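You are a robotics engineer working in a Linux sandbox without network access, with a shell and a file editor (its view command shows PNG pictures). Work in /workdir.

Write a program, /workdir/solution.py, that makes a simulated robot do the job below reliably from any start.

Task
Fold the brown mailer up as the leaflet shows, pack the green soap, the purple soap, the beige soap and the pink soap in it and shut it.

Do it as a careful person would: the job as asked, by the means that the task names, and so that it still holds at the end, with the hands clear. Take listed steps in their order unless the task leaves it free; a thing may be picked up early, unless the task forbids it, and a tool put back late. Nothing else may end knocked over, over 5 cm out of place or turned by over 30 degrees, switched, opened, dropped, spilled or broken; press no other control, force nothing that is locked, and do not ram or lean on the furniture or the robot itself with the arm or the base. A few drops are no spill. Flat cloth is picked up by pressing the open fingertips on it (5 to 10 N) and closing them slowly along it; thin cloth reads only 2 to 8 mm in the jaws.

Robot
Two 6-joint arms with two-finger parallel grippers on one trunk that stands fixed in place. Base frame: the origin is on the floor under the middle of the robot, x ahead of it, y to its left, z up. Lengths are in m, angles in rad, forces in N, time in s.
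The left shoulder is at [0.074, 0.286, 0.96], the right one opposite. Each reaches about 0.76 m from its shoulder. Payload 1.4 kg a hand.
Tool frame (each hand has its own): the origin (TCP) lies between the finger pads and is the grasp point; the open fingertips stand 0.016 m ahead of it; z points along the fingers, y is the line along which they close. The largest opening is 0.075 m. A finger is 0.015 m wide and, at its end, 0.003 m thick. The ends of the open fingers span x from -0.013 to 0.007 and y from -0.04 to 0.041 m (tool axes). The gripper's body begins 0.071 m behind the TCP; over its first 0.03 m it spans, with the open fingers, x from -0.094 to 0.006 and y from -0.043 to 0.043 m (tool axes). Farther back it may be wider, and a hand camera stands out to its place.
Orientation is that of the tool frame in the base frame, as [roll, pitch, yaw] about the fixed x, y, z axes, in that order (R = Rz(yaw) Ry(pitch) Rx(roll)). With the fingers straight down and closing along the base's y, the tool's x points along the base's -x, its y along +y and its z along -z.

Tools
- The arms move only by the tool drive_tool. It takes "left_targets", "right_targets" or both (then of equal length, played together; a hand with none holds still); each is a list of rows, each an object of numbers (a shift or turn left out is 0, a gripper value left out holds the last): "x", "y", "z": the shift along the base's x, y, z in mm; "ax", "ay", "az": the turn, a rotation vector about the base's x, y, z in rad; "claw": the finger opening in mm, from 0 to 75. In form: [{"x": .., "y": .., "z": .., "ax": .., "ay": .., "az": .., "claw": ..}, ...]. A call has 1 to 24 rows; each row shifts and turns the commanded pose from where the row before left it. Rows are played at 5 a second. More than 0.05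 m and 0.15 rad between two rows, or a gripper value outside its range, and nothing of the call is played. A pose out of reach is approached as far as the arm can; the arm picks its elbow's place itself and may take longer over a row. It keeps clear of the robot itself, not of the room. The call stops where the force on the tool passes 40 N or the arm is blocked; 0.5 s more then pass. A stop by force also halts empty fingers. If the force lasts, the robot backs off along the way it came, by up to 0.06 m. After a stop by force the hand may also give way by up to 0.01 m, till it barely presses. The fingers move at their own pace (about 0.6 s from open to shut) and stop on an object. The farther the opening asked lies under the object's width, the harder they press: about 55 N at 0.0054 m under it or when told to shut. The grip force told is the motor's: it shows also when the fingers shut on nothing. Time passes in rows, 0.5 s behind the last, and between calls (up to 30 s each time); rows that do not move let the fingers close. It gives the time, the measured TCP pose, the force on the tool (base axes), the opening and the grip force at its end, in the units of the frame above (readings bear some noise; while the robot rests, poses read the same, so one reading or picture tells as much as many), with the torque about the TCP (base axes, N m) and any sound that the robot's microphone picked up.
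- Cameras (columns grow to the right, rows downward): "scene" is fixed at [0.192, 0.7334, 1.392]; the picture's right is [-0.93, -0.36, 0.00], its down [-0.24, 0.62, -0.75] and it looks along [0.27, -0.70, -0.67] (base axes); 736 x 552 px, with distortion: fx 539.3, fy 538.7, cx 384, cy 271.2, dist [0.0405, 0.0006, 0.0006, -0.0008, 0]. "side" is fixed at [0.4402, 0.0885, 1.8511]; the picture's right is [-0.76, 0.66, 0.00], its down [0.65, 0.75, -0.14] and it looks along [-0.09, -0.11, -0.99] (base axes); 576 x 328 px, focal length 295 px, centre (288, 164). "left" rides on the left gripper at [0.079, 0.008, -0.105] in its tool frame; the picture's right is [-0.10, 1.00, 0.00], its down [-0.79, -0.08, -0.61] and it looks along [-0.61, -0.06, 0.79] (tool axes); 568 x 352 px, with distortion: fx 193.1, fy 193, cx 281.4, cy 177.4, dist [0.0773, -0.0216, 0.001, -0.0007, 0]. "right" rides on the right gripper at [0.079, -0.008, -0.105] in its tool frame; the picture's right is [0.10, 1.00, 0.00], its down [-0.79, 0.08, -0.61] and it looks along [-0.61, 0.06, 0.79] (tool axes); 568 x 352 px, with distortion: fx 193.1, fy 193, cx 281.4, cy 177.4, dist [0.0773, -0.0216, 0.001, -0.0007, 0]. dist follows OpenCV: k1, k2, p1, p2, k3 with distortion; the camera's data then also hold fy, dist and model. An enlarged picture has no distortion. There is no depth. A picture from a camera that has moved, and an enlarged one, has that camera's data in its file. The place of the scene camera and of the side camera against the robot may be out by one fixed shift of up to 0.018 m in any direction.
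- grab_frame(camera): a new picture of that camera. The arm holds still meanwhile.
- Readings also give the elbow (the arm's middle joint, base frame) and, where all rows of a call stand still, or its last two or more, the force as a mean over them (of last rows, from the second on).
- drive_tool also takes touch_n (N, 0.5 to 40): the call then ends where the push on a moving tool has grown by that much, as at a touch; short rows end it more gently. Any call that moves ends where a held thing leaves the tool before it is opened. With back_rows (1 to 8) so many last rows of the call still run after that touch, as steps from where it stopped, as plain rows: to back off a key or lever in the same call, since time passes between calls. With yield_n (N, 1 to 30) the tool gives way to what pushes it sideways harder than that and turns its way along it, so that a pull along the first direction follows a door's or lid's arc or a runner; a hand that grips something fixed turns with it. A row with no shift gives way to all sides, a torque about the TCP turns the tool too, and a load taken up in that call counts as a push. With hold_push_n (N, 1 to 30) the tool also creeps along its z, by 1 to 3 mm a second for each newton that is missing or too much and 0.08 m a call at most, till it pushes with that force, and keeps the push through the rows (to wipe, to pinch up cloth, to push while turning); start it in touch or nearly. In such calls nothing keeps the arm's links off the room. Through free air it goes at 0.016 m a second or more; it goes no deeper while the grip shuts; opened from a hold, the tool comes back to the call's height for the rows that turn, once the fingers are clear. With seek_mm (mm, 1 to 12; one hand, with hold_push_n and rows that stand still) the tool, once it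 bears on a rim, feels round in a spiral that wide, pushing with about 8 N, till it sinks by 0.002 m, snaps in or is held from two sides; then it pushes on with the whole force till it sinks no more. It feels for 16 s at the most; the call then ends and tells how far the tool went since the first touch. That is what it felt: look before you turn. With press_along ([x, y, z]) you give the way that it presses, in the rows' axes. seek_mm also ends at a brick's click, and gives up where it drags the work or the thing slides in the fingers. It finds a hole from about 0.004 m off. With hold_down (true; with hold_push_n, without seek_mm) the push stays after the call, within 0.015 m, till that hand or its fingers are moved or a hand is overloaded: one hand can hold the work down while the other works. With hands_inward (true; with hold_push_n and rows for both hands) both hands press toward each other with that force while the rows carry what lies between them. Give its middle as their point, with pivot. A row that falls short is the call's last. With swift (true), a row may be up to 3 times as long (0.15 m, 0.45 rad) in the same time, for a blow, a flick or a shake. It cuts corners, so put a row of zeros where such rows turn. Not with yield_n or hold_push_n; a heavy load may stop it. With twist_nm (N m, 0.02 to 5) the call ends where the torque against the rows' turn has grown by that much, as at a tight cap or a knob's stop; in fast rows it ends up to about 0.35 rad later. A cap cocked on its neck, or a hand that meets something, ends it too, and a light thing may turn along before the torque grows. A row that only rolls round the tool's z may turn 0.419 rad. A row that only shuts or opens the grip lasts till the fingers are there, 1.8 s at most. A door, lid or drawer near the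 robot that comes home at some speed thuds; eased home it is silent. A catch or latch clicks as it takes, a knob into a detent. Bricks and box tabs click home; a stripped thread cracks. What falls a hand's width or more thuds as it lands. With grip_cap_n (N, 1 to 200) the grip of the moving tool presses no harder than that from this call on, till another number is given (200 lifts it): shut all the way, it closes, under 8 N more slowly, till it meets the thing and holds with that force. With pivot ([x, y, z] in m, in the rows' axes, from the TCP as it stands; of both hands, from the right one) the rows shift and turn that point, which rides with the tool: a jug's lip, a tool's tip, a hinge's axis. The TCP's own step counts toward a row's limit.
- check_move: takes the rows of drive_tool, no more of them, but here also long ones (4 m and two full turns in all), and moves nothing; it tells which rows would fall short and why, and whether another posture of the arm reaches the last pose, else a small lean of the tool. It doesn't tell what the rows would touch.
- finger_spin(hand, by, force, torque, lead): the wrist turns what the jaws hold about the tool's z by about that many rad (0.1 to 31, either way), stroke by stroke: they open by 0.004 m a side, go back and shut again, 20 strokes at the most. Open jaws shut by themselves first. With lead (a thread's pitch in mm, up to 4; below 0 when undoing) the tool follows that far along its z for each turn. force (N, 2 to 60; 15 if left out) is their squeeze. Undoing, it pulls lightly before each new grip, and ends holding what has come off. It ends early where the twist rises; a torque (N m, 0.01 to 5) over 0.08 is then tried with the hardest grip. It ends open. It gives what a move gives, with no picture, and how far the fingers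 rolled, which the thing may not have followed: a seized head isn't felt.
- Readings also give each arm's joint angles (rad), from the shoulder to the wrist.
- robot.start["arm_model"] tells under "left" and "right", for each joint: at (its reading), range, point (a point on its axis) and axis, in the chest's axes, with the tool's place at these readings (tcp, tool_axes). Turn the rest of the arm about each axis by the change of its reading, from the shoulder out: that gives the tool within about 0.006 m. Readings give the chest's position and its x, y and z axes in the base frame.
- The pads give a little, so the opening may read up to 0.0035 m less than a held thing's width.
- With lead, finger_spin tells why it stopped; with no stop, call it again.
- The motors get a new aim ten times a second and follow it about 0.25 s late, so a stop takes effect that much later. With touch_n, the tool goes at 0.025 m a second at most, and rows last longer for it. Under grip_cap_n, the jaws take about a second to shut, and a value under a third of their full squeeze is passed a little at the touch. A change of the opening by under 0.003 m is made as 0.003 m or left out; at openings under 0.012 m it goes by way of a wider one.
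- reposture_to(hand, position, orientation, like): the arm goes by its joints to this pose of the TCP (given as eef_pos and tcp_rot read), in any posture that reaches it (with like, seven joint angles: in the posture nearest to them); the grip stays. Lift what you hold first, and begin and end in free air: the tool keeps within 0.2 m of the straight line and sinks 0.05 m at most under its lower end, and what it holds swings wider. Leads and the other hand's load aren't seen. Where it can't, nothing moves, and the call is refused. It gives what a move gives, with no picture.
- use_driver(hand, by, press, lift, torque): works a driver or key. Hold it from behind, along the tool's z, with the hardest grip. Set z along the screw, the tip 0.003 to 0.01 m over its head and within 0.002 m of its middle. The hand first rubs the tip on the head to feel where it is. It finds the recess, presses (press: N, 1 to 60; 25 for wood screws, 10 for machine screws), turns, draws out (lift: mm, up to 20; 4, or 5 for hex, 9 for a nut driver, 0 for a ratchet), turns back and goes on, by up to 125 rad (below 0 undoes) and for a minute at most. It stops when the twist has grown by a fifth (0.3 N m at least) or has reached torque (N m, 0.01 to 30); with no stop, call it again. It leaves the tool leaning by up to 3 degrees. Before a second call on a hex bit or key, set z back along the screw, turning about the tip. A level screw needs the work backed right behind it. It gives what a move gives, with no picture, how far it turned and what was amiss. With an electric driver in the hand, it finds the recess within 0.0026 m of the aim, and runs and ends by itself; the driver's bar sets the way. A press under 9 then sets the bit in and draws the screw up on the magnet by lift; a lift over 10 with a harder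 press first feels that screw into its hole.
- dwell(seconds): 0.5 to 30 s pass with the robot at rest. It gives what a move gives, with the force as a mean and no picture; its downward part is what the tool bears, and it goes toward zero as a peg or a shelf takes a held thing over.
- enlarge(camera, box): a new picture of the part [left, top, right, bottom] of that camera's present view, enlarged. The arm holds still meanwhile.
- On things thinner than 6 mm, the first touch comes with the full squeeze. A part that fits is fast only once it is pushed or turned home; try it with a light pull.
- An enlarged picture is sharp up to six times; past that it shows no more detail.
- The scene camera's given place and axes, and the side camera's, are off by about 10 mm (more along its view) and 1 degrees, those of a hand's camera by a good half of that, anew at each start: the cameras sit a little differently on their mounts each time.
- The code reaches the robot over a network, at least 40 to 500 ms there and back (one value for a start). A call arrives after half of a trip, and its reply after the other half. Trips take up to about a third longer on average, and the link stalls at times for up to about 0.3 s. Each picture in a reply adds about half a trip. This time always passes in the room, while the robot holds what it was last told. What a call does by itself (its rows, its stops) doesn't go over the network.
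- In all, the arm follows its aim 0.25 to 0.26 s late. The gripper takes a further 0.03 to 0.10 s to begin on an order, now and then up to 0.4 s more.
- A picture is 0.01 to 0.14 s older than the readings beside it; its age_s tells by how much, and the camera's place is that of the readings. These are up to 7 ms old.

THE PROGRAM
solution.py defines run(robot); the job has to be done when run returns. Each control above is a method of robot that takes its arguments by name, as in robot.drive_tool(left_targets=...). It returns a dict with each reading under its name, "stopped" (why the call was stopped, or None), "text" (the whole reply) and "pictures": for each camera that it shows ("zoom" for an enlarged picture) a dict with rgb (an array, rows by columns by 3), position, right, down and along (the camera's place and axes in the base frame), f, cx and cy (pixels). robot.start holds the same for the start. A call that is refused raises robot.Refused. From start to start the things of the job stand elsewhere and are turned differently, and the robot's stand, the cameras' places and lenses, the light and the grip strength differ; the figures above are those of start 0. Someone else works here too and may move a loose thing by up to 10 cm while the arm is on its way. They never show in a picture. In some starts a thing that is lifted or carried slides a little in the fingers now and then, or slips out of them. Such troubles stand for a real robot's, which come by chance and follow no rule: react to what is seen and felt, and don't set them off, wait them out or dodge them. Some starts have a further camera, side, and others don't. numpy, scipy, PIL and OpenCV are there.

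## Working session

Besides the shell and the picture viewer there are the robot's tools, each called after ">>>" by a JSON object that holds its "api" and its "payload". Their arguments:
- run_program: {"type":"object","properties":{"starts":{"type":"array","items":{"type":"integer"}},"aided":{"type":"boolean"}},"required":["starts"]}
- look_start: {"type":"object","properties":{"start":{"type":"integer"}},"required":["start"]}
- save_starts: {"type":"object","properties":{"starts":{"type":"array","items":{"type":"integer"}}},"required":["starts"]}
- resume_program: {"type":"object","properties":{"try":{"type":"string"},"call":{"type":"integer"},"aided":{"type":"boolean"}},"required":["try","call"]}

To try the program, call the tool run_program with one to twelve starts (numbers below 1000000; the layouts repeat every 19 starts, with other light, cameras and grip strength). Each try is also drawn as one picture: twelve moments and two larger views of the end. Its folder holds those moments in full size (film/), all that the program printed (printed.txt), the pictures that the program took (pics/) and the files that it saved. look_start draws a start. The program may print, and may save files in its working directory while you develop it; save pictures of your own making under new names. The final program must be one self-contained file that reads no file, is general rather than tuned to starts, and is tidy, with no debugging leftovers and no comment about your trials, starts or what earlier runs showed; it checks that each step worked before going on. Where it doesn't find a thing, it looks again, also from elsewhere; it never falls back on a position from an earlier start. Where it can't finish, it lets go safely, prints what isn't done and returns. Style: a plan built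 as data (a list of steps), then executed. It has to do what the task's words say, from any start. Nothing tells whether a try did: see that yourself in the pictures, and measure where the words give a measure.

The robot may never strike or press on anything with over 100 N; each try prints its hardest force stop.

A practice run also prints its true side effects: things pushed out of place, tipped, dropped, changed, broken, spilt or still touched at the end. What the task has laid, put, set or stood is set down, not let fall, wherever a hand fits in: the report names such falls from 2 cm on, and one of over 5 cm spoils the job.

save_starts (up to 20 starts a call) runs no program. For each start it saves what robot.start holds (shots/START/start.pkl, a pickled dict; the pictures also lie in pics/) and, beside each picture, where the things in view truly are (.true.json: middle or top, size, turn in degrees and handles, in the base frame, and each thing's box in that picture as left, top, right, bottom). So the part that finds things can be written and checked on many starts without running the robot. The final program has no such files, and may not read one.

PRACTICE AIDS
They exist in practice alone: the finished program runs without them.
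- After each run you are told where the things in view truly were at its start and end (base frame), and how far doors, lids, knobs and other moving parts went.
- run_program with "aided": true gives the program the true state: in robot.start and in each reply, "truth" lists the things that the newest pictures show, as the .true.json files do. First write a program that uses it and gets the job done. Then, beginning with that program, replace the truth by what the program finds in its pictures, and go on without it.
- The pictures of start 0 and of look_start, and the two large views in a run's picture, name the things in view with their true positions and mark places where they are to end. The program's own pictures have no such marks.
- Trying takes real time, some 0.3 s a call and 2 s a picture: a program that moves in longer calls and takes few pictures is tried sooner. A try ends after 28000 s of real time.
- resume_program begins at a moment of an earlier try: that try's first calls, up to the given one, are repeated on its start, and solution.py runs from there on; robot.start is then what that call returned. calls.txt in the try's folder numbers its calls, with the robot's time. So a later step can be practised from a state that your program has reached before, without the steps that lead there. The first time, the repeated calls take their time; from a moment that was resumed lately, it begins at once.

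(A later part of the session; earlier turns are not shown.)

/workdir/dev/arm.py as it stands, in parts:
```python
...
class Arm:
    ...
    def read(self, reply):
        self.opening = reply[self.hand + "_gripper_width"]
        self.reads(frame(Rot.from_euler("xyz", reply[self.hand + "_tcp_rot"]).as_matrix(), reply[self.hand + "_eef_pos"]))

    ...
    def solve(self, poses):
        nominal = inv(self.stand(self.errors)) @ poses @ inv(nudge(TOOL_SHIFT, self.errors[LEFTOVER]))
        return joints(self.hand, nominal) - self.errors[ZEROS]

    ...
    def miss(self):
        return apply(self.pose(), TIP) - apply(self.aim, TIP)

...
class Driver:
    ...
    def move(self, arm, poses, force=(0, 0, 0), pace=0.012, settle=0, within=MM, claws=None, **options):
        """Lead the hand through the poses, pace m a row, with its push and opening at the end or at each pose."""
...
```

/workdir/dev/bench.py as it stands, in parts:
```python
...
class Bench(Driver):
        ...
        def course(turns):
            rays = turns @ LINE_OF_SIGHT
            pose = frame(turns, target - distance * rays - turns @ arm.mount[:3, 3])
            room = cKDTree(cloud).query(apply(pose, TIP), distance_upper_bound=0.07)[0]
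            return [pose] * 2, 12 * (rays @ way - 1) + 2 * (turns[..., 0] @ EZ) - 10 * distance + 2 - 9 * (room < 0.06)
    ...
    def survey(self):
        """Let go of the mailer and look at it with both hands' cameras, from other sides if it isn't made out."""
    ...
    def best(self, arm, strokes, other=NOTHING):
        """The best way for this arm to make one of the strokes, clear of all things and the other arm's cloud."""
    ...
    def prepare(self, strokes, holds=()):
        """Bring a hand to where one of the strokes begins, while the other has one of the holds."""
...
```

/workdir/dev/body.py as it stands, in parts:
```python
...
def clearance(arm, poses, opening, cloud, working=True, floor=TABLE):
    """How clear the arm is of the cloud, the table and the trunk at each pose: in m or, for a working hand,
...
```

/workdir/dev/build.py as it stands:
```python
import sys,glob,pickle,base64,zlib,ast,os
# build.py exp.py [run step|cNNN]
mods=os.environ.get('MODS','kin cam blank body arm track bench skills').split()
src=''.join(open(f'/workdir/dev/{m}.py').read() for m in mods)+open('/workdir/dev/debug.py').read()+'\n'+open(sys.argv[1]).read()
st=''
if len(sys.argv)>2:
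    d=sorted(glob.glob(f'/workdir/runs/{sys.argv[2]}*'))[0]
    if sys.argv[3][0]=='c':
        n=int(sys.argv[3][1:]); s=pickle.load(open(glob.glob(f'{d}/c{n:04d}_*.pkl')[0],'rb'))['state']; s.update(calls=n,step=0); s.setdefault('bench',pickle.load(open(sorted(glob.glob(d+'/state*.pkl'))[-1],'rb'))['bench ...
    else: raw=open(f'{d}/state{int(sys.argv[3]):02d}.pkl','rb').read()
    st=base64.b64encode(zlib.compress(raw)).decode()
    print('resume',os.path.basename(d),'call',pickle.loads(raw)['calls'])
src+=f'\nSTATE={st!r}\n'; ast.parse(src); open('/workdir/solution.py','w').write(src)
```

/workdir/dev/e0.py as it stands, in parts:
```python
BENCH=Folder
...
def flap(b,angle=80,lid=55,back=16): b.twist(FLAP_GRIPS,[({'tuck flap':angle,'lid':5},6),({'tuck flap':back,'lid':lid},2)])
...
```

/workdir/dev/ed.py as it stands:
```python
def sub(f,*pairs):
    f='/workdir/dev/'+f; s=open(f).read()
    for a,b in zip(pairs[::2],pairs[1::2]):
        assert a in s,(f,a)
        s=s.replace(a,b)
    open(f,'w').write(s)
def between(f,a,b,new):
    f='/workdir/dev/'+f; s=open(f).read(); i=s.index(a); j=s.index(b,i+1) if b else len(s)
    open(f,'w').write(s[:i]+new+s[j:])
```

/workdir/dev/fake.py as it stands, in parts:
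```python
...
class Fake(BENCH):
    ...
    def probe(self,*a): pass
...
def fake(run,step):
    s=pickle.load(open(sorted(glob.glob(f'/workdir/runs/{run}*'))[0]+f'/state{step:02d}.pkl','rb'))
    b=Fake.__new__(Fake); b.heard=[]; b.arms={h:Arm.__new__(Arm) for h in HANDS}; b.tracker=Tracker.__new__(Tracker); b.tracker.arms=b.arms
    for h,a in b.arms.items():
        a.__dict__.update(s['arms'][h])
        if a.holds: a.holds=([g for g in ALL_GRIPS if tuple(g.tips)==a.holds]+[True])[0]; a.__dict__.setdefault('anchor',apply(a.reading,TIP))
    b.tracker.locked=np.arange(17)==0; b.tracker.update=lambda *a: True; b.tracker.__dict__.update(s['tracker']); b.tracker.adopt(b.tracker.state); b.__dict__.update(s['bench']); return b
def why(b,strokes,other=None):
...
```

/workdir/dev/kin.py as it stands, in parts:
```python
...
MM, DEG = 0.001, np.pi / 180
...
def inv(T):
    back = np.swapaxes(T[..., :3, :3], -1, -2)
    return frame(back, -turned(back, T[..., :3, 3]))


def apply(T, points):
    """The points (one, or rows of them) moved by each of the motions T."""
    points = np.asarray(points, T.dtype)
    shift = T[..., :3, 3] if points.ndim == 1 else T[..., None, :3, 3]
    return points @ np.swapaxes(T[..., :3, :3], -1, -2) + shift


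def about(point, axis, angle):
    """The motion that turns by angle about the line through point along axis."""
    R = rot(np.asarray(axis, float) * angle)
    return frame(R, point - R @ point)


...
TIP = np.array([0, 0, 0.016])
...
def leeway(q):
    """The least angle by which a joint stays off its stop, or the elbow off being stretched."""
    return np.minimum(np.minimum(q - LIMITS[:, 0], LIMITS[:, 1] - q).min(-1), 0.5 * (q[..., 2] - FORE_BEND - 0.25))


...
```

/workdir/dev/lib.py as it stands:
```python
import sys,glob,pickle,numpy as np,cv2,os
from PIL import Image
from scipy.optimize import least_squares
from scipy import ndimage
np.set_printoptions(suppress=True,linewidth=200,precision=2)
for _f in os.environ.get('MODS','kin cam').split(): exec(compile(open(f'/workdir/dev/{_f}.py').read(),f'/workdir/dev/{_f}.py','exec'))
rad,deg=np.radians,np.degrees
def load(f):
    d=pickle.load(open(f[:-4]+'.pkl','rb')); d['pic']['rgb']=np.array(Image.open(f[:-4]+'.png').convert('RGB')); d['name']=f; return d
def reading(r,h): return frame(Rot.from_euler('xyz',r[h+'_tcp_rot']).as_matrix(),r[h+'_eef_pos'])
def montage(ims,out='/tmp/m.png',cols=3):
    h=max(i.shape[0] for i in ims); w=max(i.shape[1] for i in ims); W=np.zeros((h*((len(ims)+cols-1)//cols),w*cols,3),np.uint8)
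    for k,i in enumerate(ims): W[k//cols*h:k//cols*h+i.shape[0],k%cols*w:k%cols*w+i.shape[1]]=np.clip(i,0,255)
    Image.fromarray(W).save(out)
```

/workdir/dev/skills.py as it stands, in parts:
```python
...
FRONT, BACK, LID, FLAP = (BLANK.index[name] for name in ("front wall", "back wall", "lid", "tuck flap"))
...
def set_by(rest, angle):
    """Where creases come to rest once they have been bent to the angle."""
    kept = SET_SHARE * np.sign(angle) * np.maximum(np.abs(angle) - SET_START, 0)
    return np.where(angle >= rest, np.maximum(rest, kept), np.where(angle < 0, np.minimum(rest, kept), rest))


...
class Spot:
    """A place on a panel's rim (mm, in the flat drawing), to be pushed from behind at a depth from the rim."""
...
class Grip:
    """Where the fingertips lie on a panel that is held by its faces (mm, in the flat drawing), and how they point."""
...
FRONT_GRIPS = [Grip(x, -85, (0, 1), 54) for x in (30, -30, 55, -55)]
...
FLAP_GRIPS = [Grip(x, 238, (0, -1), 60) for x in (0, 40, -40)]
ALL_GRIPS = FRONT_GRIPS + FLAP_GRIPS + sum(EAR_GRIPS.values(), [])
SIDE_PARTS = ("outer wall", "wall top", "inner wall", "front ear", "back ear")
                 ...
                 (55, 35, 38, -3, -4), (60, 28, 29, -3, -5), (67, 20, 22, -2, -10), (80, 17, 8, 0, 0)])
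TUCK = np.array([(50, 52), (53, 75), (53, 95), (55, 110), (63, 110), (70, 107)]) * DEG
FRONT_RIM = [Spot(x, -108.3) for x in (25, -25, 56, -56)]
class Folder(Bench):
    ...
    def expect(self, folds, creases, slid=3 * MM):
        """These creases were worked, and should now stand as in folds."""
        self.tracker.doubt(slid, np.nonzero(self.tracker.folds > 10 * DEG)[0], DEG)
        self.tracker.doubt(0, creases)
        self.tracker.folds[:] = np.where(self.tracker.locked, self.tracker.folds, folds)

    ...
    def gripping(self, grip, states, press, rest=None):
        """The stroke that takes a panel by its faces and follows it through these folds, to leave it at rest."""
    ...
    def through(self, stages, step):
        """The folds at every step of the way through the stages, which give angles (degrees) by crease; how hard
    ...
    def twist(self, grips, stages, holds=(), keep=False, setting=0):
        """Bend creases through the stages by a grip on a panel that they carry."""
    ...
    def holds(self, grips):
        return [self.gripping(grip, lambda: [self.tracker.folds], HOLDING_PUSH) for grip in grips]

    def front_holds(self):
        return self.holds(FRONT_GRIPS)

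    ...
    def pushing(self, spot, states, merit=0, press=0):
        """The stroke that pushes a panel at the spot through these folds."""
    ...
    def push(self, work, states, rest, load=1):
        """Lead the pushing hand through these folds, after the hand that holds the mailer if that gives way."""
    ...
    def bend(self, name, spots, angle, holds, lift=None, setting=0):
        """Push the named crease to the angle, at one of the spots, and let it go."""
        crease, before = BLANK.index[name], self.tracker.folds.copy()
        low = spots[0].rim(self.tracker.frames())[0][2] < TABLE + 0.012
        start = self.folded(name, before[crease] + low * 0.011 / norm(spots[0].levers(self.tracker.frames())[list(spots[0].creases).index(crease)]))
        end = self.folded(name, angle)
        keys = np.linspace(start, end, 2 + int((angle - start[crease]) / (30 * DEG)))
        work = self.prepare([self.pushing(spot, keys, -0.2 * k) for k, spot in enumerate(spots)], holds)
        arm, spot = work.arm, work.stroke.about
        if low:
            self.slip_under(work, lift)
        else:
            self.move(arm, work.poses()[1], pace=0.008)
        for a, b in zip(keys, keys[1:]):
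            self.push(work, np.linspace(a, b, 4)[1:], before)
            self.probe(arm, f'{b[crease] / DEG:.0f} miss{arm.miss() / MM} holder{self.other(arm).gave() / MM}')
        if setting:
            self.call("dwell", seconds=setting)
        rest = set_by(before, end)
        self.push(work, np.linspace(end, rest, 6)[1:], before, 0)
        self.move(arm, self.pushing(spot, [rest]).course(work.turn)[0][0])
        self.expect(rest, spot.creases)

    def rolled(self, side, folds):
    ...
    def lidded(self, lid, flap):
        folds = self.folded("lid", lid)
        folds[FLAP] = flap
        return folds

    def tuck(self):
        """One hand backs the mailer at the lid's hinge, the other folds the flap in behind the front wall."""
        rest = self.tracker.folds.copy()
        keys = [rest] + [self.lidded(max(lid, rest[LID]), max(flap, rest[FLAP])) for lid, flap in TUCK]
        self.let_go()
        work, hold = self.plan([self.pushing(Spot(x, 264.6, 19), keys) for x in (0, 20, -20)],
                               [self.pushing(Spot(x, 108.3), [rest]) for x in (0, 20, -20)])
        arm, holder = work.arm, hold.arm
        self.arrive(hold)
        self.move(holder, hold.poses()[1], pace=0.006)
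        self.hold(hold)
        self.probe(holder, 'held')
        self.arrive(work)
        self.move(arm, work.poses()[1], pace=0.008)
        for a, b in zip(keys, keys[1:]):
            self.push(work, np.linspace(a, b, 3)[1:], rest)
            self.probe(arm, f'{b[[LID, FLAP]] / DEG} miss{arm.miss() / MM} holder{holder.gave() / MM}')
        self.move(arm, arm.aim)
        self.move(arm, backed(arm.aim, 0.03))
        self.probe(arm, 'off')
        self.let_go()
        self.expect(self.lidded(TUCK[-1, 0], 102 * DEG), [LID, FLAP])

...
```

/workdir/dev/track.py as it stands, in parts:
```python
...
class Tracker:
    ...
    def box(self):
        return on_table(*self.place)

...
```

```bash
cd /workdir && (cat dev/e0.py; echo "STEPS=[0]*5+[(lockwalls,),(wing,'right',150),(wing,'left',150),(flap,),(BENCH.tuck,),(BENCH.press_lid,)]") > /tmp/e.py; python3 dev/build.py /tmp/e.py 052 5
```

```text
resume 052_start11 call 547
```

>>> {"api": "resume_program", "payload": {"try": "052_start11", "call": 547, "aided": true}}

```text
start 11: the program ran to its end; ended at 1097 s after 173 calls; force stops 0; side effects: none; picture: runs/055_start11/film.png
truly, at the start (base frame, m): brown mailer middle [0.373, 0.154, 0.741], turned -109.0 degrees; green soap middle [0.428, -0.239, 0.754], turned 149.0 degrees; brown mailer inside top [0.377, 0.152, 0.742], turned -109.0 degrees; purple soap middle [0.358, -0.204, 0.754], turned 152.0 degrees; beige soap middle [0.396, -0.303, 0.754], turned 155.0 degrees; pink soap middle [0.326, -0.269, 0.754], turned 158.0 degrees; green soap tray middle [0.377, -0.254, 0.745], turned 154.0 degrees; brown mailer right front ear middle [0.261, 0.077, 0.741], turned to -0.0 degrees (shut 90.0, open 0.0); brown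 mailer right wall top middle [0.327, 0.019, 0.741], turned to 0.0 degrees (shut 90.0, open 0.0); brown mailer right inner wall middle [0.318, -0.008, 0.741], turned to 0.0 degrees (shut 90.0, open 0.0); brown mailer right outer wall middle [0.337, 0.046, 0.741], turned to -0.0 degrees (shut 90.0, open 0.0); brown mailer right back ear middle [0.415, 0.024, 0.741], turned to 0.0 degrees (shut 90.0, open 0.0); brown mailer front wall middle [0.295, 0.18, 0.741], turned to 0.0 degrees (shut 90.0, open 0.0); brown mailer back wall middle [0.451, 0.127, 0.741], turned to -0.0 degrees (shut 90.0, open 0.0); brown mailer right lid wing middle [0.498, 0.009, 0.741], turned to 0.0 degrees (shut 90.0, open 0.0); brown mailer left front ear middle [0.332, 0.283, 0.741], turned to -0.0 degrees (shut 90.0, open 0.0)
truly, at the end (base frame, m): brown mailer middle [0.333, 0.087, 0.741], turned -89.0 degrees; green soap middle [0.428, -0.239, 0.754], turned 149.0 degrees; purple soap middle [0.358, -0.204, 0.754], turned 152.0 degrees; beige soap middle [0.396, -0.303, 0.754], turned 155.0 degrees; pink soap middle [0.326, -0.269, 0.754], turned 158.0 degrees; brown mailer right lid wing middle [0.332, 0.01, 0.812], turned to 90.0 degrees (shut 90.0, open 0.0); brown mailer left lid wing middle [0.331, 0.163, 0.812], turned to 93.6 degrees (shut 90.0, open 0.0); brown mailer right wall top middle [0.334, 0.003, 0.794], turned to 83.0 degrees (shut 90.0, open 0.0); brown mailer left wall top middle [0.333, 0.172, 0.794], turned to 83.7 degrees (shut 90.0, open 0.0); brown mailer right outer wall middle [0.334, 0.0, 0.768], turned to 89.5 degrees (shut 90.0, open 0.0); brown mailer right inner wall middle [0.334, 0.006, 0.769], turned to 96.1 degrees (shut 90.0, open 0.0); brown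 mailer right back ear middle [0.365, 0.003, 0.766], turned to 89.5 degrees (shut 90.0, open 0.0); brown mailer left outer wall middle [0.333, 0.174, 0.768], turned to 89.5 degrees (shut 90.0, open 0.0); brown mailer left inner wall middle [0.333, 0.169, 0.769], turned to 96.1 degrees (shut 90.0, open 0.0); brown mailer right front ear middle [0.302, 0.003, 0.766], turned to 89.5 degrees (shut 90.0, open 0.0); brown mailer left back ear middle [0.364, 0.172, 0.766], turned to 89.5 degrees (shut 90.0, open 0.0)
truly, parts that move: brown mailer right front ear turns from 90 (shut) to 0 (open) degrees: -0 at the start, -25.3 to 161.6 on the way, 89.5 at the end; brown mailer right wall top turns from 90 (shut) to 0 (open) degrees: 0 at the start, 0 to 100.9 on the way, 83 at the end; brown mailer right inner wall turns from 90 (shut) to 0 (open) degrees: 0 at the start, 0 to 108.1 on the way, 96.1 at the end; brown mailer right outer wall turns from 90 (shut) to 0 (open) degrees: -0 at the start, -0 to 90.5 on the way, 89.5 at the end; brown mailer right back ear turns from 90 (shut) to 0 (open) degrees: 0 at the start, 0 to 145.8 on the way, 89.5 at the end; brown mailer front wall turns from 90 (shut) to 0 (open) degrees: 0 at the start, 0 to 148.6 on the way, 89.8 at the end; brown mailer back wall turns from 90 (shut) to 0 (open) degrees: -0 at the start, -0 to 91.5 on the way, 91.5 at the end; brown mailer right lid wing turns from 90 (shut) to 0 (open) degrees: 0 at the start, -0.3 to 165.7 on the way, 90 at the end
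 cpu7 flap
  c645 arrive r s1.4 z[-5  0 -9] x[ 9  0 -5]
  c647 look r 0.97 d0.6
  c653 probe twisted tip[ 38.9 -55.8 119.4] z[-4.6  8.4 -2.9] w1.7 g57 F[ 1.6 -1.6 -2.3] lid=-0(54) tf=2(16) M(392, 64, 741, -92, 0) est[399.3  62.4 -92.1]
  c661 survey 0.99 d10.2 lid=28(26) tf=29(30) M(402, 63, 741, -92, 0) est[406.3  64.9 -91.2]
== 9 c661 t1007 real328 cpu9 tuck
  c661 arrive l s3.6 z[ 6  0 -8] x[-3 -9 -2]
  c663 look l 0.73 d2.9
  c667 probe held tip[-21.8  63.2  33. ] z[ 5.9 -0.1 -8.1] w0.0 g44 F[ 0.7  0.6 -0.9] M(400, 63, 741, -91, 0) est[409.9  63.9 -89.3]
  c667 arrive r s4.0 z[-5  5 -7] x[ 8  2 -5]
  c670 look r 0.94 d6.7
  c677 probe [50. 52.] miss[ 1.1  0.  -1.2] holder[-0.8 -0.5  0. ] tip[-20.6 -58.6 120.1] z[-5.3  5.2 -6.7] w0.0 g43 F[ 1.7 -3.1  1.7] lid=28(54) M(401, 63, 741, -91, 0) est[403.   62.3 -90.9]
  c681 probe [53. 75.] miss[-0.7  0.8 -0.9] holder[-0.5 -0.6  0. ] tip[-21.8 -60.2 102.8] z[-5.3  5.3 -6.7] w0.0 g43 F[ 0.5 -2.1 -0.3] lid=28(64) M(385, 76, 741, -91, 0) est[403.   62.3 -90.9]
  c685 probe [53. 95.] miss[ 8.6 -3.3  3.6] holder[ 4.  -0.9  0. ] tip[-17.5 -41.1 100.1] z[-5.2  5.5 -6.6] w0.0 g43 F[-2.   2.  -5.6] lid=28(65) M(406, 71, 741, -90, 0) est[403.   62.3 -90.9]
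  c689 probe [ 55. 110.] miss[12.3 -3.4  6.1] holder[11.4 -0.1  0. ] tip[-17.  -22.   94.9] z[-5.2  5.6 -6.5] w0.0 g43 F[-0.7 -0.6 -1.2] M(407, 72, 741, -87, 0) est[403.   62.3 -90.9]
  c693 probe [ 63. 110.] miss[2.2 1.5 1.5] holder[11.1 -0.3  0. ] tip[-22.6 -37.5  75.9] z[-5.2  5.3 -6.7] w0.0 g42 F[ 1.2 -3.3  1.1] lid=28(75) M(383, 79, 741, -89, 0) est[403.   62.3 -90.9]
  c697 probe [ 70. 107.] miss[3.6 5.3 5.7] holder[10.7 -0.4  0. ] tip[-26.  -40.   67.5] z[-5.3  5.3 -6.6] w0.0 g43 F[-2.   0.9 -5.8] lid=28(80) M(366, 85, 741, -88, 0) est[403.   62.3 -90.9]
  c700 probe off tip[-10.5 -53.7  88.2] z[-5.4  5.4 -6.5] w0.0 g42 F[ 4.  -4.   4.3] lid=28(63) M(353, 81, 741, -91, 0) est[403.   62.3 -90.9]
  c708 survey 0.94 d56.5 lid=50(48) tf=32 M(345, 79, 741, -92, 0) est[349.6  80.  -91.1]
== 10 c708 t1079 real442 cpu15 press_lid
  c708 arrive l s4.2 z[ 4 -2 -9] x[ 3 -9  3]
  c710 look l 0.96 d1.0 tf=30(30)
  c713 probe down tip[-22.1 -35.1  56.7] z[ 3.8 -1.6 -9.1] w0.0 g44 F[ 4.8 -1.1 -9.6] lid=50(87) tf=30(23) M(344, 79, 741, -91, 0) est[349.3  81.  -91.2]
  c715 probe pressed tip[-22.8 -34.5  55.6] z[ 3.8 -1.5 -9.1] w0.0 g44 F[  4.   -1.3 -17.8] tf=30(18)
  c720 survey 0.95 d10.4 lid=54 tf=24 M(333, 87, 741, -89, 0) est[337.7  88.1 -89.3]
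== end c720 t1096 real468
```

```bash
cd /workdir; head -42 runs/055*/printed.txt; ls runs/055*/ | tr '\n' ' '; python3 - <<'E'
import sys,os; sys.path.insert(0,'/workdir/dev')
from lib import *
ims=[]
for c in (653,667,677,681,685,689,693,697,700):
    d=pickle.load(open(glob.glob(f'/workdir/runs/055*/c{c:04d}_*.pkl')[0],'rb')); im=cv2.imdecode(d['rgb'],1); cv2.putText(im,str(c),(4,14),0,0.5,(255,255,0)); ims.append(im)
montage(ims)
E
```

```text
== 5 c547 t0 real0 cpu2 lockwalls
  c552 survey 0.97 d7.1 fw=90 bw=90 tf=-3(0) rbe=90(90) rfe=90(90) row=90(90) rwtT=84(83) riw=96(96) lbe=90 lfe=90 low=90 lwtT=84(84) liw=96 M(401, 56, 741, -91, 0) est[406.1  56.9 -91.4]
== 6 c552 t840 real14 cpu3 wing right 150
  c552 arrive l s2.9 z[ 6  0 -8] x[8 0 6]
  c554 look l 0.97 d1.4
  c560 arrive r s3.9 z[-7  7 -3] x[-1 -5 -9]
  c562 look r 0.35 d0.5 tf=-3(3) M(395, 56, 745, -91, 4) est[406.   58.7 -91.3]
  c568 probe 25 miss[ 0.9 -2.9  0.1] holder[ 2.7 -0.1 -0. ] tip[113.7  53.8 117.4] z[-6.6  6.8 -3.2] w0.0 g44 F[-9.4  4.  -3.8] lid=0(3) rwg=0(28) M(396, 56, 748, -91, 7) est[406.   58.7 -91.3]
  c572 probe 50 miss[-1.7  0.4 -1.2] holder[ 3.9  0.1 -0. ] tip[100.   38.1 116.4] z[-6.7  6.7 -3.2] w0.0 g44 F[-1.9  0.7 -1.1] lid=0(-2) tf=-3(5) rwg=0(57) M(395, 56, 746, -91, 4) est[406.   58.7 -91.3]
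  c576 probe 75 miss[-1.8  1.1 -2. ] holder[ 4.2  0.1 -0. ] tip[ 87.4  30.1 115.9] z[-6.7  6.7 -3.1] w0.0 g44 F[ 4.4 -3.5  2.9] rwg=0(82) M(395, 56, 746, -91, 5) est[406.   58.7 -91.3]
  c580 probe 100 miss[-1.2  6.   4.2] holder[ 5.8  0.1 -0. ] tip[ 67.9  28.5 121.4] z[-6.8  6.7 -2.9] w0.0 g44 F[ 3.1 -1.7  1.3] lid=0(2) rwg=0(112) M(396, 56, 749, -91, 8) est[406.   58.7 -91.3]
  c584 probe 125 miss[2.5 5.5 9.6] holder[ 7.   0.2 -0. ] tip[ 56.2  38.  126.4] z[-6.8  6.8 -2.8] w0.0 g44 F[-1.2  2.8 -3.2] rwg=0(134) M(396, 56, 750, -91, 9) est[406.   58.7 -91.3]
  c588 probe 150 miss[6.5 1.5 6.1] holder[10.3  0.2 -0. ] tip[ 50.6  53.4 122.4] z[-6.7  6.8 -3. ] w0.0 g44 F[ 4.2 -4.   1.6] lid=0(5) tf=-3(8) rwg=0(156) M(395, 55, 753, -90, 12) est[406.   58.7 -91.3]
  c598 survey 0.98 d11.3 lid=-1(-0) tf=0(-0) rwg=90(90) M(392, 58, 741, -92, 0) est[396.7  59.3 -92.2]
== 7 c598 t904 real148 cpu5 wing left 150
  c598 arrive r s2.8 z[-6  0 -8] x[ 8  0 -6]
  c600 look r 0.71 d1.1
  c605 arrive l s4.0 z[ 6  6 -5] x[ 8 -5  3]
  c607 look l 0.83 d3.0
  c614 probe 25 miss[-1.3  0.9 -1.7] holder[-0.9  0.1 -0. ] tip[-114.1   52.1  113.9] z[ 6.1  6.1 -5.1] w0.0 g44 F[5.2 1.8 0.5] lwg=0(26) M(391, 58, 741, -92, 0) est[394.2  60.6 -91.8]
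  c618 probe 50 miss[-1.5 -0.3 -1.6] holder[-1.5  0.1 -0. ] tip[-102.1   35.8  114.1] z[ 6.1  6.1 -5. ] w0.0 g44 F[2.1 1.4 0.8] lwg=0(54)
  c622 probe 75 miss[ 0.3 -2.9  1.2] holder[-1.7  0.1 -0. ] tip[-89.8  29.  116.8] z[ 6.1  6.2 -5. ] w0.0 g44 F[0.8 1.1 0.1] lwg=0(78)
  c626 probe 100 miss[-0.7 -0.4 -0.7] holder[-1.9  0.  -0. ] tip[-77.9  24.4 115.3] z[ 6.1  6.1 -5. ] w0.0 g44 F[-1.4 -1.6  1. ] lwg=0(99)
  c630 probe 125 miss[-3.3 -4.7  0.7] holder[-1.9 -0.1 -0. ] tip[-58.9  25.3 116.7] z[ 6.2  6.  -5. ] w0.0 g44 F[-3.4 -3.6  2.2] lwg=0(126)
  c634 probe 150 miss[ 9.4 -0.6  7.6] holder[ 3.  -0.6 -0. ] tip[-52.6  51.9 123.2] z[ 6.1  6.3 -4.8] w0.0 g44 F[ 1.   0.2 -1.2] lid=-1(3) tf=0(2) lwg=0(164) M(391, 58, 745, -93, 4) est[394.2  60.6 -91.8]
  c645 survey 0.97 d5.1 lid=-0(-0) tf=2(-0) lwg=95(94) M(394, 60, 741, -92, 0) est[399.   61.2 -91.7]
== 8 c645 t970 real274 cpu7 flap
  c645 arrive r s1.4 z[-5  0 -9] x[ 9  0 -5]
  c647 look r 0.97 d0.6
  c653 probe twisted tip[ 38.9 -55.8 119.4] z[-4.6  8.4 -2.9] w1.7 g57 F[ 1.6 -1.6 -2.3] lid=-0(54) tf=2(16) M(392, 64, 741, -92, 0) est[399.3  62.4 -92.1]
  c661 survey 0.99 d10.2 lid=28(26) tf=29(30) M(402, 63, 741, -92, 0) est[406.3  64.9 -91.2]
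== 9 c661 t1007 real328 cpu9 tuck
  c661 arrive l s3.6 z[ 6  0 -8] x[-3 -9 -2]
  c663 look l 0.73 d2.9
  c667 probe held tip[-21.8  63.2  33. ] z[ 5.9 -0.1 -8.1] w0.0 g44 F[ 0.7  0.6 -0.9] M(400, 63, 741, -91, 0) est[409.9  63.9 -89.3]
  c667 arrive r s4.0 z[-5  5 -7] x[ 8  2 -5]
  c670 look r 0.94 d6.7
  c677 probe [50. 52.] miss[ 1.1  0.  -1.2] holder[-0.8 -0.5  0. ] tip[-20.6 -58.6 120.1] z[-5.3  5.2 -6.7] w0.0 g43 F[ 1.7 -3.1  1.7] lid=28(54) M(401, 63, 741, -91, 0) est[403.   62.3 -90.9]
  c681 probe [53. 75.] miss[-0.7  0.8 -0.9] holder[-0.5 -0.6  0. ] tip[-21.8 -60.2 102.8] z[-5.3  5.3 -6.7] w0.0 g43 F[ 0.5 -2.1 -0.3] lid=28(64) M(385, 76, 741, -91, 0) est[403.   62.3 -90.9]
  c685 probe [53. 95.] miss[ 8.6 -3.3  3.6] holder[ 4.  -0.9  0. ] tip[-17.5 -41.1 100.1] z[-5.2  5.5 -6.6] w0.0 g43 F[-2.   2.  -5.6] lid=28(65) M(406, 71, 741, -90, 0) est[403.   62.3 -90.9]
  c689 probe [ 55. 110.] miss[12.3 -3.4  6.1] holder[11.4 -0.1  0. ] tip[-17.  -22.   94.9] z[-5.2  5.6 -6.5] w0.0 g43 F[-0.7 -0.6 -1.2] M(407, 72, 741, -87, 0) est[403.   62.3 -90.9]
  c693 probe [ 63. 110.] miss[2.2 1.5 1.5] holder[11.1 -0.3  0. ] tip[-22.6 -37.5  75.9] z[-5.2  5.3 -6.7] w0.0 g42 F[ 1.2 -3.3  1.1] lid=28(75) M(383, 79, 741, -89, 0) est[403.   62.3 -90.9]
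c0551_left.pkl c0552_right.pkl c0554_left.pkl c0562_right.pkl c0568_right.pkl c0572_right.pkl c0576_right.pkl c0580_right.pkl c0584_right.pkl c0588_right.pkl c0597_left.pkl c0598_right.pkl c0600_right.pkl c0607_left.pkl c0614_left.pkl c0618_left.pkl c0622_left.pkl c0626_left.pkl c0630_left.pkl c0634_left.pkl c0644_left.pkl c0645_right.pkl c0647_right.pkl c0653_right.pkl c0660_left.pkl c0661_right.pkl c0663_left.pkl c0667_left.pkl c0670_right.pkl c0677_right.pkl c0681_right.pkl c0685_right.pkl c0689_right.pkl c0693_right.pkl c0697_right.pkl c0700_right.pkl c0707_left.pkl c0708_right.pkl c0710_left.pkl c0713_left.pkl c0715_left.pkl c0719_left.pkl c0720_right.pkl calls.txt film film.png g0552.pkl g0598.pkl g0645.pkl g0661.pkl g0708.pkl g0720.pkl pics printed.txt solution.py state05.pkl state06.pkl state07.pkl state08.pkl state09.pkl state10.pkl state11.pkl 
```

View /tmp/m.png

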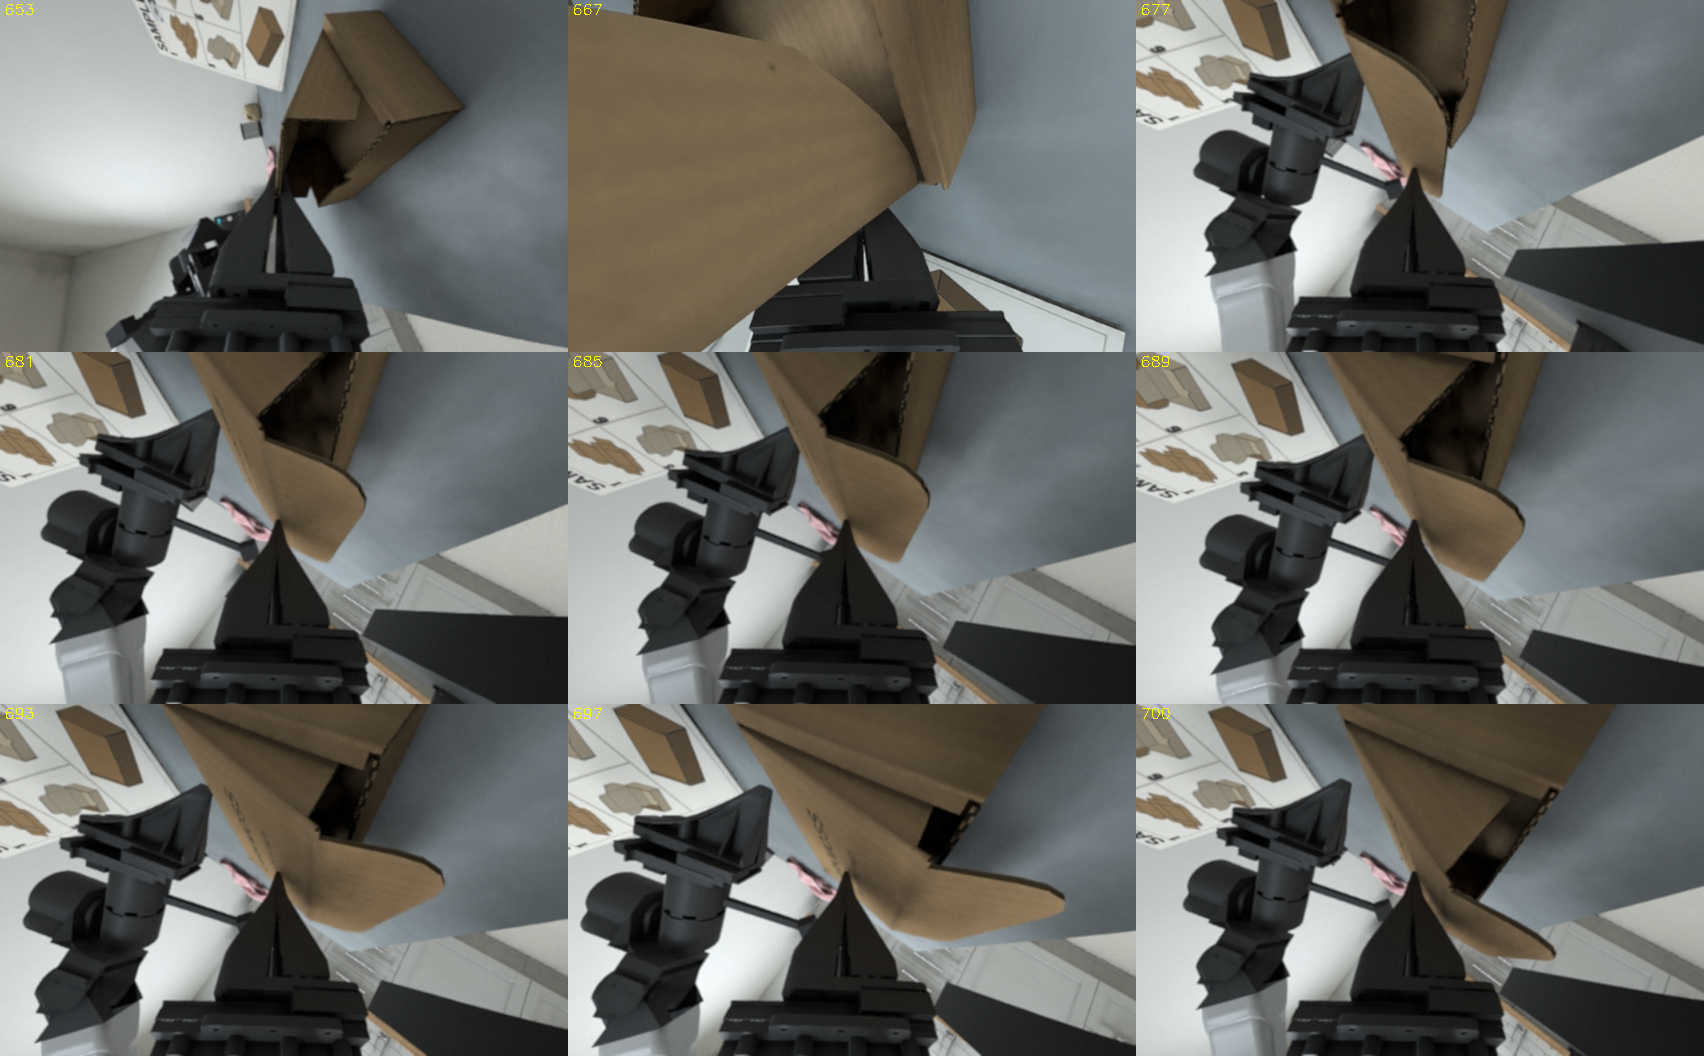

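```bash
cd /workdir && python3 - <<'E'
exec(open('dev/ed.py').read())
sub('skills.py','''ALL_GRIPS = FRONT_GRIPS + FLAP_GRIPS +''','''FLAP_SIDE_GRIPS = [Grip(s * 50, 239, (-s, -0.5), 45) for s in (1, -1)]
ALL_GRIPS = FRONT_GRIPS + FLAP_GRIPS +''',
'[(50, 52), (53, 75), (53, 95), (55, 110), (63, 110), (70, 107)]','[(20, 70), (42, 80), (50, 92), (55, 108), (63, 110), (70, 107)]')
s=open('dev/e0.py').read()
s+='''def flap(b,angle=125): b.twist(FLAP_SIDE_GRIPS,[({'tuck flap':angle,'lid':0},0)],b.front_holds())
'''
open('dev/e0.py','w').write(s)
E
cat > /tmp/t.py <<'E'
exec(open('/workdir/dev/fake.py').read()); b=fake('055',6)
for st in [(flap,),(wing,'right',145),(wing,'left',145),(BENCH.tuck,),(BENCH.press_lid,)]:
    t=time.time(); print(st); st[0](b,*st[1:]); b.quiet=1; b.survey(); b.quiet=0; print(time.time()-t,b.tracker.folds[[LID,FLAP]]/DEG)
E
python3 /tmp/t.py 2>&1 | tail -30
```

```text
(<function flap at 0x7f52f20a3920>,)
Traceback (most recent call last):
  File "/tmp/t.py", line 3, in <module>
    t=time.time(); print(st); st[0](b,*st[1:]); b.quiet=1; b.survey(); b.quiet=0; print(time.time()-t,b.tracker.folds[[LID,FLAP]]/DEG)
                              ~~~~~^^^^^^^^^^^
  File "<string>", line 33, in flap
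  File "/workdir/dev/skills.py", line 178, in twist
    work = self.prepare([self.gripping(grip, lambda: keys, max(presses), None if keep else rest) for grip in grips], holds)
  File "/workdir/dev/bench.py", line 231, in prepare
    work, hold = self.plan(strokes, holds)
                 ~~~~~~~~~^^^^^^^^^^^^^^^^
  File "/workdir/dev/bench.py", line 218, in plan
    raise Trouble("no hand gets there")
lib.Trouble: no hand gets there
```

```bash
cd /workdir && cat > /tmp/t.py <<'E'
exec(open('/workdir/dev/fake.py').read()); b=fake('055',6)
def test(place,angle,lid0=0):
    b.tracker.place[:]=place[0],place[1],place[2]*DEG
    keys,presses,rest=b.through([({'tuck flap':angle,'lid':lid0},0)],30*DEG); o=''
    for s in (1,-1):
        g=Grip(s*50,239,(-s,0),90); st=b.gripping(g,lambda:keys,0,rest)
        poses,merit=st.course(st.turns); poses=np.array(poses)
        lean=np.degrees(np.arctan2(-st.turns[:,1,2],-s*st.turns[:,0,2]))
        for arm in b.arms.values():
            free=leeway(arm.solve(poses)).min(0)>0.07
            cl=np.array([clearance(arm,at,op,sc) for at,op,sc in zip(poses,st.openings,st.scenes)]).min(0)>=1
            for fl in (0,1):
                m=(free&cl)[fl::2]; L=lean[fl::2][m]
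                if m.any(): o+=f' s{s}{arm.hand[0]}{fl}:{L.min():.0f}..{L.max():.0f}'
    print(place,angle,o)
for p in [(.4,.056,-90),(.4,.056,-60),(.4,.056,-120),(.4,.056,-30),(.4,.056,0),(.45,.056,-90),(.4,.2,-90),(.4,.2,-120),(.4,.2,-60),(.4,.2,-30),(.4,.2,0),(.45,.25,-90)]:
    for a in (110,125): test(p,a)
E
python3 /tmp/t.py 2>&1 | tail -30
```

```text
(0.4, 0.056, -90) 110 
(0.4, 0.056, -90) 125 
(0.4, 0.056, -60) 110 
(0.4, 0.056, -60) 125 
(0.4, 0.056, -120) 110 
(0.4, 0.056, -120) 125 
(0.4, 0.056, -30) 110 
(0.4, 0.056, -30) 125 
(0.4, 0.056, 0) 110 
(0.4, 0.056, 0) 125 
(0.45, 0.056, -90) 110 
(0.45, 0.056, -90) 125 
(0.4, 0.2, -90) 110  s1r0:6..9
(0.4, 0.2, -90) 125 
(0.4, 0.2, -120) 110 
(0.4, 0.2, -120) 125 
(0.4, 0.2, -60) 110 
(0.4, 0.2, -60) 125 
(0.4, 0.2, -30) 110 
(0.4, 0.2, -30) 125 
(0.4, 0.2, 0) 110 
(0.4, 0.2, 0) 125 
(0.45, 0.25, -90) 110  s1r0:6..21
(0.45, 0.25, -90) 125 
```

```bash
cd /workdir && python3 - <<'E'
exec(open('dev/ed.py').read())
sub('skills.py','''FLAP_SIDE_GRIPS = [Grip(s * 50, 239, (-s, -0.5), 45) for s in (1, -1)]
ALL_GRIPS = FRONT_GRIPS + FLAP_GRIPS +''','''LID_GRIPS = [Grip(s * 65, 189, (-s, -0.9), 21) for s in (1, -1)]
ALL_GRIPS = FRONT_GRIPS + FLAP_GRIPS + LID_GRIPS +''')
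sub('e0.py',"def flap(b,angle=125): b.twist(FLAP_SIDE_GRIPS,[({'tuck flap':angle,'lid':0},0)],b.front_holds())","def flap(b,angle=122): b.bend('tuck flap',[Spot(x,264.6,12) for x in (0,25,-25)],angle*DEG,b.holds(LID_GRIPS))")
E
cat > /tmp/t.py <<'E'
exec(open('/workdir/dev/fake.py').read()); b=fake('055',6)
for st in [(flap,),(wing,'right',145),(wing,'left',145),(BENCH.tuck,),(BENCH.press_lid,)]:
    t=time.time(); print(st); st[0](b,*st[1:]); b.quiet=1; b.survey(); b.quiet=0; print(time.time()-t,b.tracker.folds[[LID,FLAP]]/DEG)
E
python3 /tmp/t.py 2>&1 | tail -30
```

```text
(<function flap at 0x7fa19099f920>,)
   l s2.0 z[ 7  0 -7] x[7 0 7] at[-65  56 133]
   r s4.1 z[-4  4 -8] x[-7 -7  0] at[  0  71 201]
1.7751522064208984 [ 0.  63.8]
(<function wing at 0x7fa19099f6a0>, 'right', 145)
   l s3.0 z[ 3  9 -4] x[10 -2  1] at[-40  38 170]
   r s3.9 z[-7  7 -3] x[-6 -7 -4] at[116  72 116]
1.0498802661895752 [ 0.  63.8]
(<function wing at 0x7fa19099f6a0>, 'left', 145)
   r s2.9 z[ 1  9 -4] x[10  0  0] at[  0  38 170]
   l s4.1 z[ 9  0 -5] x[5 0 9] at[-107   61  115]
2.5173075199127197 [ 0.  63.8]
(<function Folder.tuck at 0x7fa19099ec00>,)
Traceback (most recent call last):
  File "/tmp/t.py", line 3, in <module>
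    t=time.time(); print(st); st[0](b,*st[1:]); b.quiet=1; b.survey(); b.quiet=0; print(time.time()-t,b.tracker.folds[[LID,FLAP]]/DEG)
                              ~~~~~^^^^^^^^^^^
  File "/workdir/dev/skills.py", line 355, in tuck
    work, hold = self.plan([self.pushing(Spot(x, 264.6, 19), keys) for x in (0, 20, -20)],
                 ~~~~~~~~~^^^^^^^^^^^^^^^^^^^^^^^^^^^^^^^^^^^^^^^^^^^^^^^^^^^^^^^^^^^^^^^^
  File "/workdir/dev/bench.py", line 218, in plan
    raise Trouble("no hand gets there")
lib.Trouble: no hand gets there
```

```bash
cd /workdir && cat > /tmp/t.py <<'E'
exec(open('/workdir/dev/fake.py').read()); b=fake('055',8)
b.tracker.folds[FLAP]=62*DEG; rest=b.tracker.folds.copy()
keys=[rest]+[b.lidded(max(l,rest[LID]),max(f,rest[FLAP])) for l,f in TUCK]
why(b,[b.pushing(Spot(x,264.6,14),keys) for x in (0,20,-20)])
why(b,[b.pushing(Spot(x,108.3),[rest]) for x in (0,20,-20)])
for st in [b.pushing(Spot(x,264.6,14),keys) for x in (0,)]+[b.pushing(Spot(x,108.3),[rest]) for x in (0,20,-20)]:
    for a in b.arms.values():
        c=b.best(a,[st])
        if c: R=b.tracker.box()[:3,:3].T@c.poses()[0][:3,:3]; print(a.hand,c.score,R[:,2],R[:,0],apply(inv(b.tracker.box())@c.poses(),TIP)/MM)
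E
python3 /tmp/t.py 2>&1 | tail -50
```

```text
[  0.  264.6] n600 | l reach234 +trunk192 clear163 best4.6 both52 [5.  5.  5.  5.  5.  4.9 4.6 4.6] | r reach167 +trunk131 clear165 best4.6 both50 [5.  5.  5.  5.  5.  4.9 4.6 4.6]
[ 20.  264.6] n600 | l reach219 +trunk176 clear163 best4.0 both51 [5.  4.1 4.1 4.  4.1 4.1 4.1 4.1] | r reach188 +trunk146 clear167 best4.0 both55 [5.  4.1 4.1 4.  4.1 4.1 4.1 4.1]
[-20.  264.6] n600 | l reach256 +trunk211 clear165 best4.0 both53 [5.  4.1 4.1 4.  4.1 4.1 4.1 4.1] | r reach158 +trunk127 clear166 best4.0 both48 [5.  4.1 4.1 4.  4.1 4.1 4.1 4.1]
[  0.  108.3] n600 | l reach75 +trunk75 clear21 best2.8 both0 [0. 0.] | r reach39 +trunk39 clear25 best3.7 both0 [0. 0.]
[ 20.  108.3] n600 | l reach68 +trunk68 clear9 best2.3 both0 [0. 0.] | r reach46 +trunk46 clear38 best3.6 both0 [0. 0.]
[-20.  108.3] n600 | l reach76 +trunk76 clear37 best3.0 both0 [0. 0.] | r reach41 +trunk41 clear10 best2.1 both0 [0. 0.]
left 3.9840993430478653 [ 0.3  0.7 -0.7] [-0.8 -0.2 -0.5] [[ -3.8  26.7 204.3]
 [  0.4  30.4 182. ]
 [  0.4 -14.1 159.8]
 [  0.4 -46.5 118.7]
 [  0.4 -49.7  98.1]
 [  0.4 -44.7  84.1]
 [  0.4 -47.7  69.5]
 [  0.4 -51.   56.9]]
right 4.018563563854399 [-0.6  0.6 -0.5] [ 0.6 -0.1 -0.8] [[  8.9  28.2 202.7]
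 [ -0.3  30.7 182.8]
 [ -0.3 -14.2 161.2]
 [ -0.3 -47.4 120.3]
 [ -0.3 -51.1  99.3]
 [ -0.3 -45.9  84.5]
 [ -0.3 -47.6  69.7]
 [ -0.3 -50.6  57.1]]
```

```bash
cd /workdir && python3 - <<'E'
exec(open('dev/ed.py').read())
sub('skills.py','Spot(x, 264.6, 19)','Spot(x, 264.6, 14)')
s=open('dev/e0.py').read()
s+='''def lower(b,lid=52,flap=32): b.twist(FLAP_GRIPS,[({'tuck flap':flap,'lid':lid},3)])
'''
open('dev/e0.py','w').write(s)
E
cat > /tmp/t.py <<'E'
exec(open('/workdir/dev/fake.py').read()); b=fake('055',8); b.tracker.folds[FLAP]=62*DEG
for st in [(lower,),(BENCH.tuck,),(BENCH.press_lid,)]:
    t=time.time(); print(st); st[0](b,*st[1:]); b.quiet=1; b.survey(); b.quiet=0; print(time.time()-t,b.tracker.folds[[LID,FLAP]]/DEG)
E
python3 /tmp/t.py 2>&1 | tail -20;  (cat dev/e0.py; echo "STEPS=[0]*6+[(flap,),(wing,'right',145),(wing,'left',145),(lower,),(BENCH.tuck,),(BENCH.press_lid,)]") > /tmp/e.py; python3 dev/build.py /tmp/e.py 055 6
```

```text
(<function lower at 0x7fed5ec97740>,)
Traceback (most recent call last):
  File "/tmp/t.py", line 3, in <module>
    t=time.time(); print(st); st[0](b,*st[1:]); b.quiet=1; b.survey(); b.quiet=0; print(time.time()-t,b.tracker.folds[[LID,FLAP]]/DEG)
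                              ~~~~~^^^^^^^^^^^
  File "<string>", line 34, in lower
  File "/workdir/dev/skills.py", line 178, in twist
    work = self.prepare([self.gripping(grip, lambda: keys, max(presses), None if keep else rest) for grip in grips], holds)
  File "/workdir/dev/bench.py", line 231, in prepare
    work, hold = self.plan(strokes, holds)
                 ~~~~~~~~~^^^^^^^^^^^^^^^^
  File "/workdir/dev/bench.py", line 218, in plan
    raise Trouble("no hand gets there")
lib.Trouble: no hand gets there
resume 055_start11 call 552
```

```bash
cd /workdir && python3 - <<'E'
exec(open('dev/ed.py').read())
sub('skills.py','''    def tuck(self):''','''    def lower_lid(self):
        """Bear down on the flap till the lid has taken a set toward the front."""
        before = self.tracker.folds.copy()
        keys = [before] + [self.lidded(max(lid, before[LID]), max(flap, before[FLAP])) for lid, flap in LOWER]
        work = self.prepare([self.pushing(Spot(x, 264.6, 18), keys) for x in (0, 20, -20)])
        self.move(work.arm, work.poses()[1], pace=0.008)
        for a, b in zip(keys, keys[1:]):
            self.push(work, np.linspace(a, b, 3)[1:], before)
            self.probe(work.arm, f'{b[[LID, FLAP]] / DEG} miss{work.arm.miss() / MM}')
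        self.release(work, keys[-1], before)

    def release(self, work, bent, before):
        """Let the pushed panel spring back against the hand, and take that off it."""
        rest = set_by(before, bent)
        self.push(work, np.linspace(bent, rest, 6)[1:], before, 0)
        self.move(work.arm, self.pushing(work.stroke.about, [rest]).course(work.turn)[0][0])
        self.expect(rest, work.stroke.about.creases)

    def tuck(self):''',
'''        rest = set_by(before, end)
        self.push(work, np.linspace(end, rest, 6)[1:], before, 0)
        self.move(arm, self.pushing(spot, [rest]).course(work.turn)[0][0])
        self.expect(rest, spot.creases)
''','''        self.release(work, end, before)
''',
'TUCK = np','LOWER = np.array([(10, 72), (32, 74), (54, 70)]) * DEG\nTUCK = np')
E
cat > /tmp/t.py <<'E'
exec(open('/workdir/dev/fake.py').read()); b=fake('055',8); b.tracker.folds[FLAP]=62*DEG
for L in (10,15,20,25):
    b.tracker.folds[LID]=L*DEG; why(b,[b.pushing(Spot(x,108.3),[b.tracker.folds]) for x in (0,20,-20)])
b.tracker.folds[LID]=0
for st in [(BENCH.lower_lid,),(BENCH.tuck,),(BENCH.press_lid,)]:
    t=time.time(); print(st); st[0](b,*st[1:]); b.quiet=1; b.survey(); b.quiet=0; print(time.time()-t,b.tracker.folds[[LID,FLAP]]/DEG)
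E
python3 /tmp/t.py 2>&1 | tail -30;  (cat dev/e0.py; echo "STEPS=[0]*6+[(flap,),(wing,'right',145),(wing,'left',145),(BENCH.lower_lid,),(BENCH.tuck,),(BENCH.press_lid,)]") > /tmp/e.py; python3 dev/build.py /tmp/e.py 055 6
```

```text
[  0.  108.3] n600 | l reach75 +trunk75 clear53 best3.2 both0 [3.2 0.9] | r reach39 +trunk39 clear53 best4.9 both0 [1.1 0.4]
[ 20.  108.3] n600 | l reach68 +trunk68 clear32 best2.8 both0 [2.1 0.2] | r reach46 +trunk46 clear72 best4.0 both0 [3.  0.5]
[-20.  108.3] n600 | l reach76 +trunk76 clear66 best3.7 both0 [3.2 0.8] | r reach41 +trunk41 clear34 best3.4 both0 [0. 0.]
[  0.  108.3] n600 | l reach75 +trunk75 clear77 best3.6 both1 [3.9 1.6] | r reach39 +trunk39 clear71 best5.0 both0 [2.6 0.6]
[ 20.  108.3] n600 | l reach68 +trunk68 clear60 best3.5 both0 [2.8 0.6] | r reach46 +trunk46 clear89 best4.4 both0 [2.8 0.8]
[-20.  108.3] n600 | l reach76 +trunk76 clear90 best4.1 both1 [3.9 1.6] | r reach41 +trunk41 clear40 best3.8 both0 [2.2 0.3]
[  0.  108.3] n600 | l reach75 +trunk75 clear119 best4.3 both3 [4.2 2.3] | r reach39 +trunk39 clear106 best5.0 both1 [3.2 1.2]
[ 20.  108.3] n600 | l reach68 +trunk68 clear103 best4.1 both1 [3.6 1.1] | r reach46 +trunk46 clear120 best4.8 both2 [3.4 1.4]
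[-20.  108.3] n600 | l reach76 +trunk76 clear137 best4.4 both4 [4.5 2.3] | r reach41 +trunk41 clear84 best4.1 both0 [3.1 0.6]
[  0.  108.3] n600 | l reach75 +trunk75 clear165 best4.8 both10 [4.5 2.9] | r reach39 +trunk39 clear142 best5.0 both3 [3.4 1.4]
[ 20.  108.3] n600 | l reach68 +trunk68 clear154 best4.6 both8 [4.2 1.9] | r reach46 +trunk46 clear165 best5.0 both4 [3.6 2.1]
[-20.  108.3] n600 | l reach76 +trunk76 clear177 best4.7 both13 [5.  2.9] | r reach41 +trunk41 clear126 best4.7 both2 [3.6 1.1]
(<function Folder.lower_lid at 0x7fe9e83bac00>,)
   l s4.2 z[ 5  5 -7] x[ 7 -7  0] at[  0  33 179]
1.1704254150390625 [25.1 62. ]
(<function Folder.tuck at 0x7fe9e83bad40>,)
   l s3.6 z[ 6  0 -8] x[-3 -9 -2] at[-20  64  41]
   r s4.0 z[-6  6 -5] x[ 6 -1 -8] at[-20 -23 159]
5.691835641860962 [ 70. 102.]
(<function Folder.press_lid at 0x7fe9e83bade0>,)
   l s4.2 z[ 6  0 -8] x[ 3 -9  2] at[-20 -31  87]
0.48773670196533203 [90. 90.]
resume 055_start11 call 552
```

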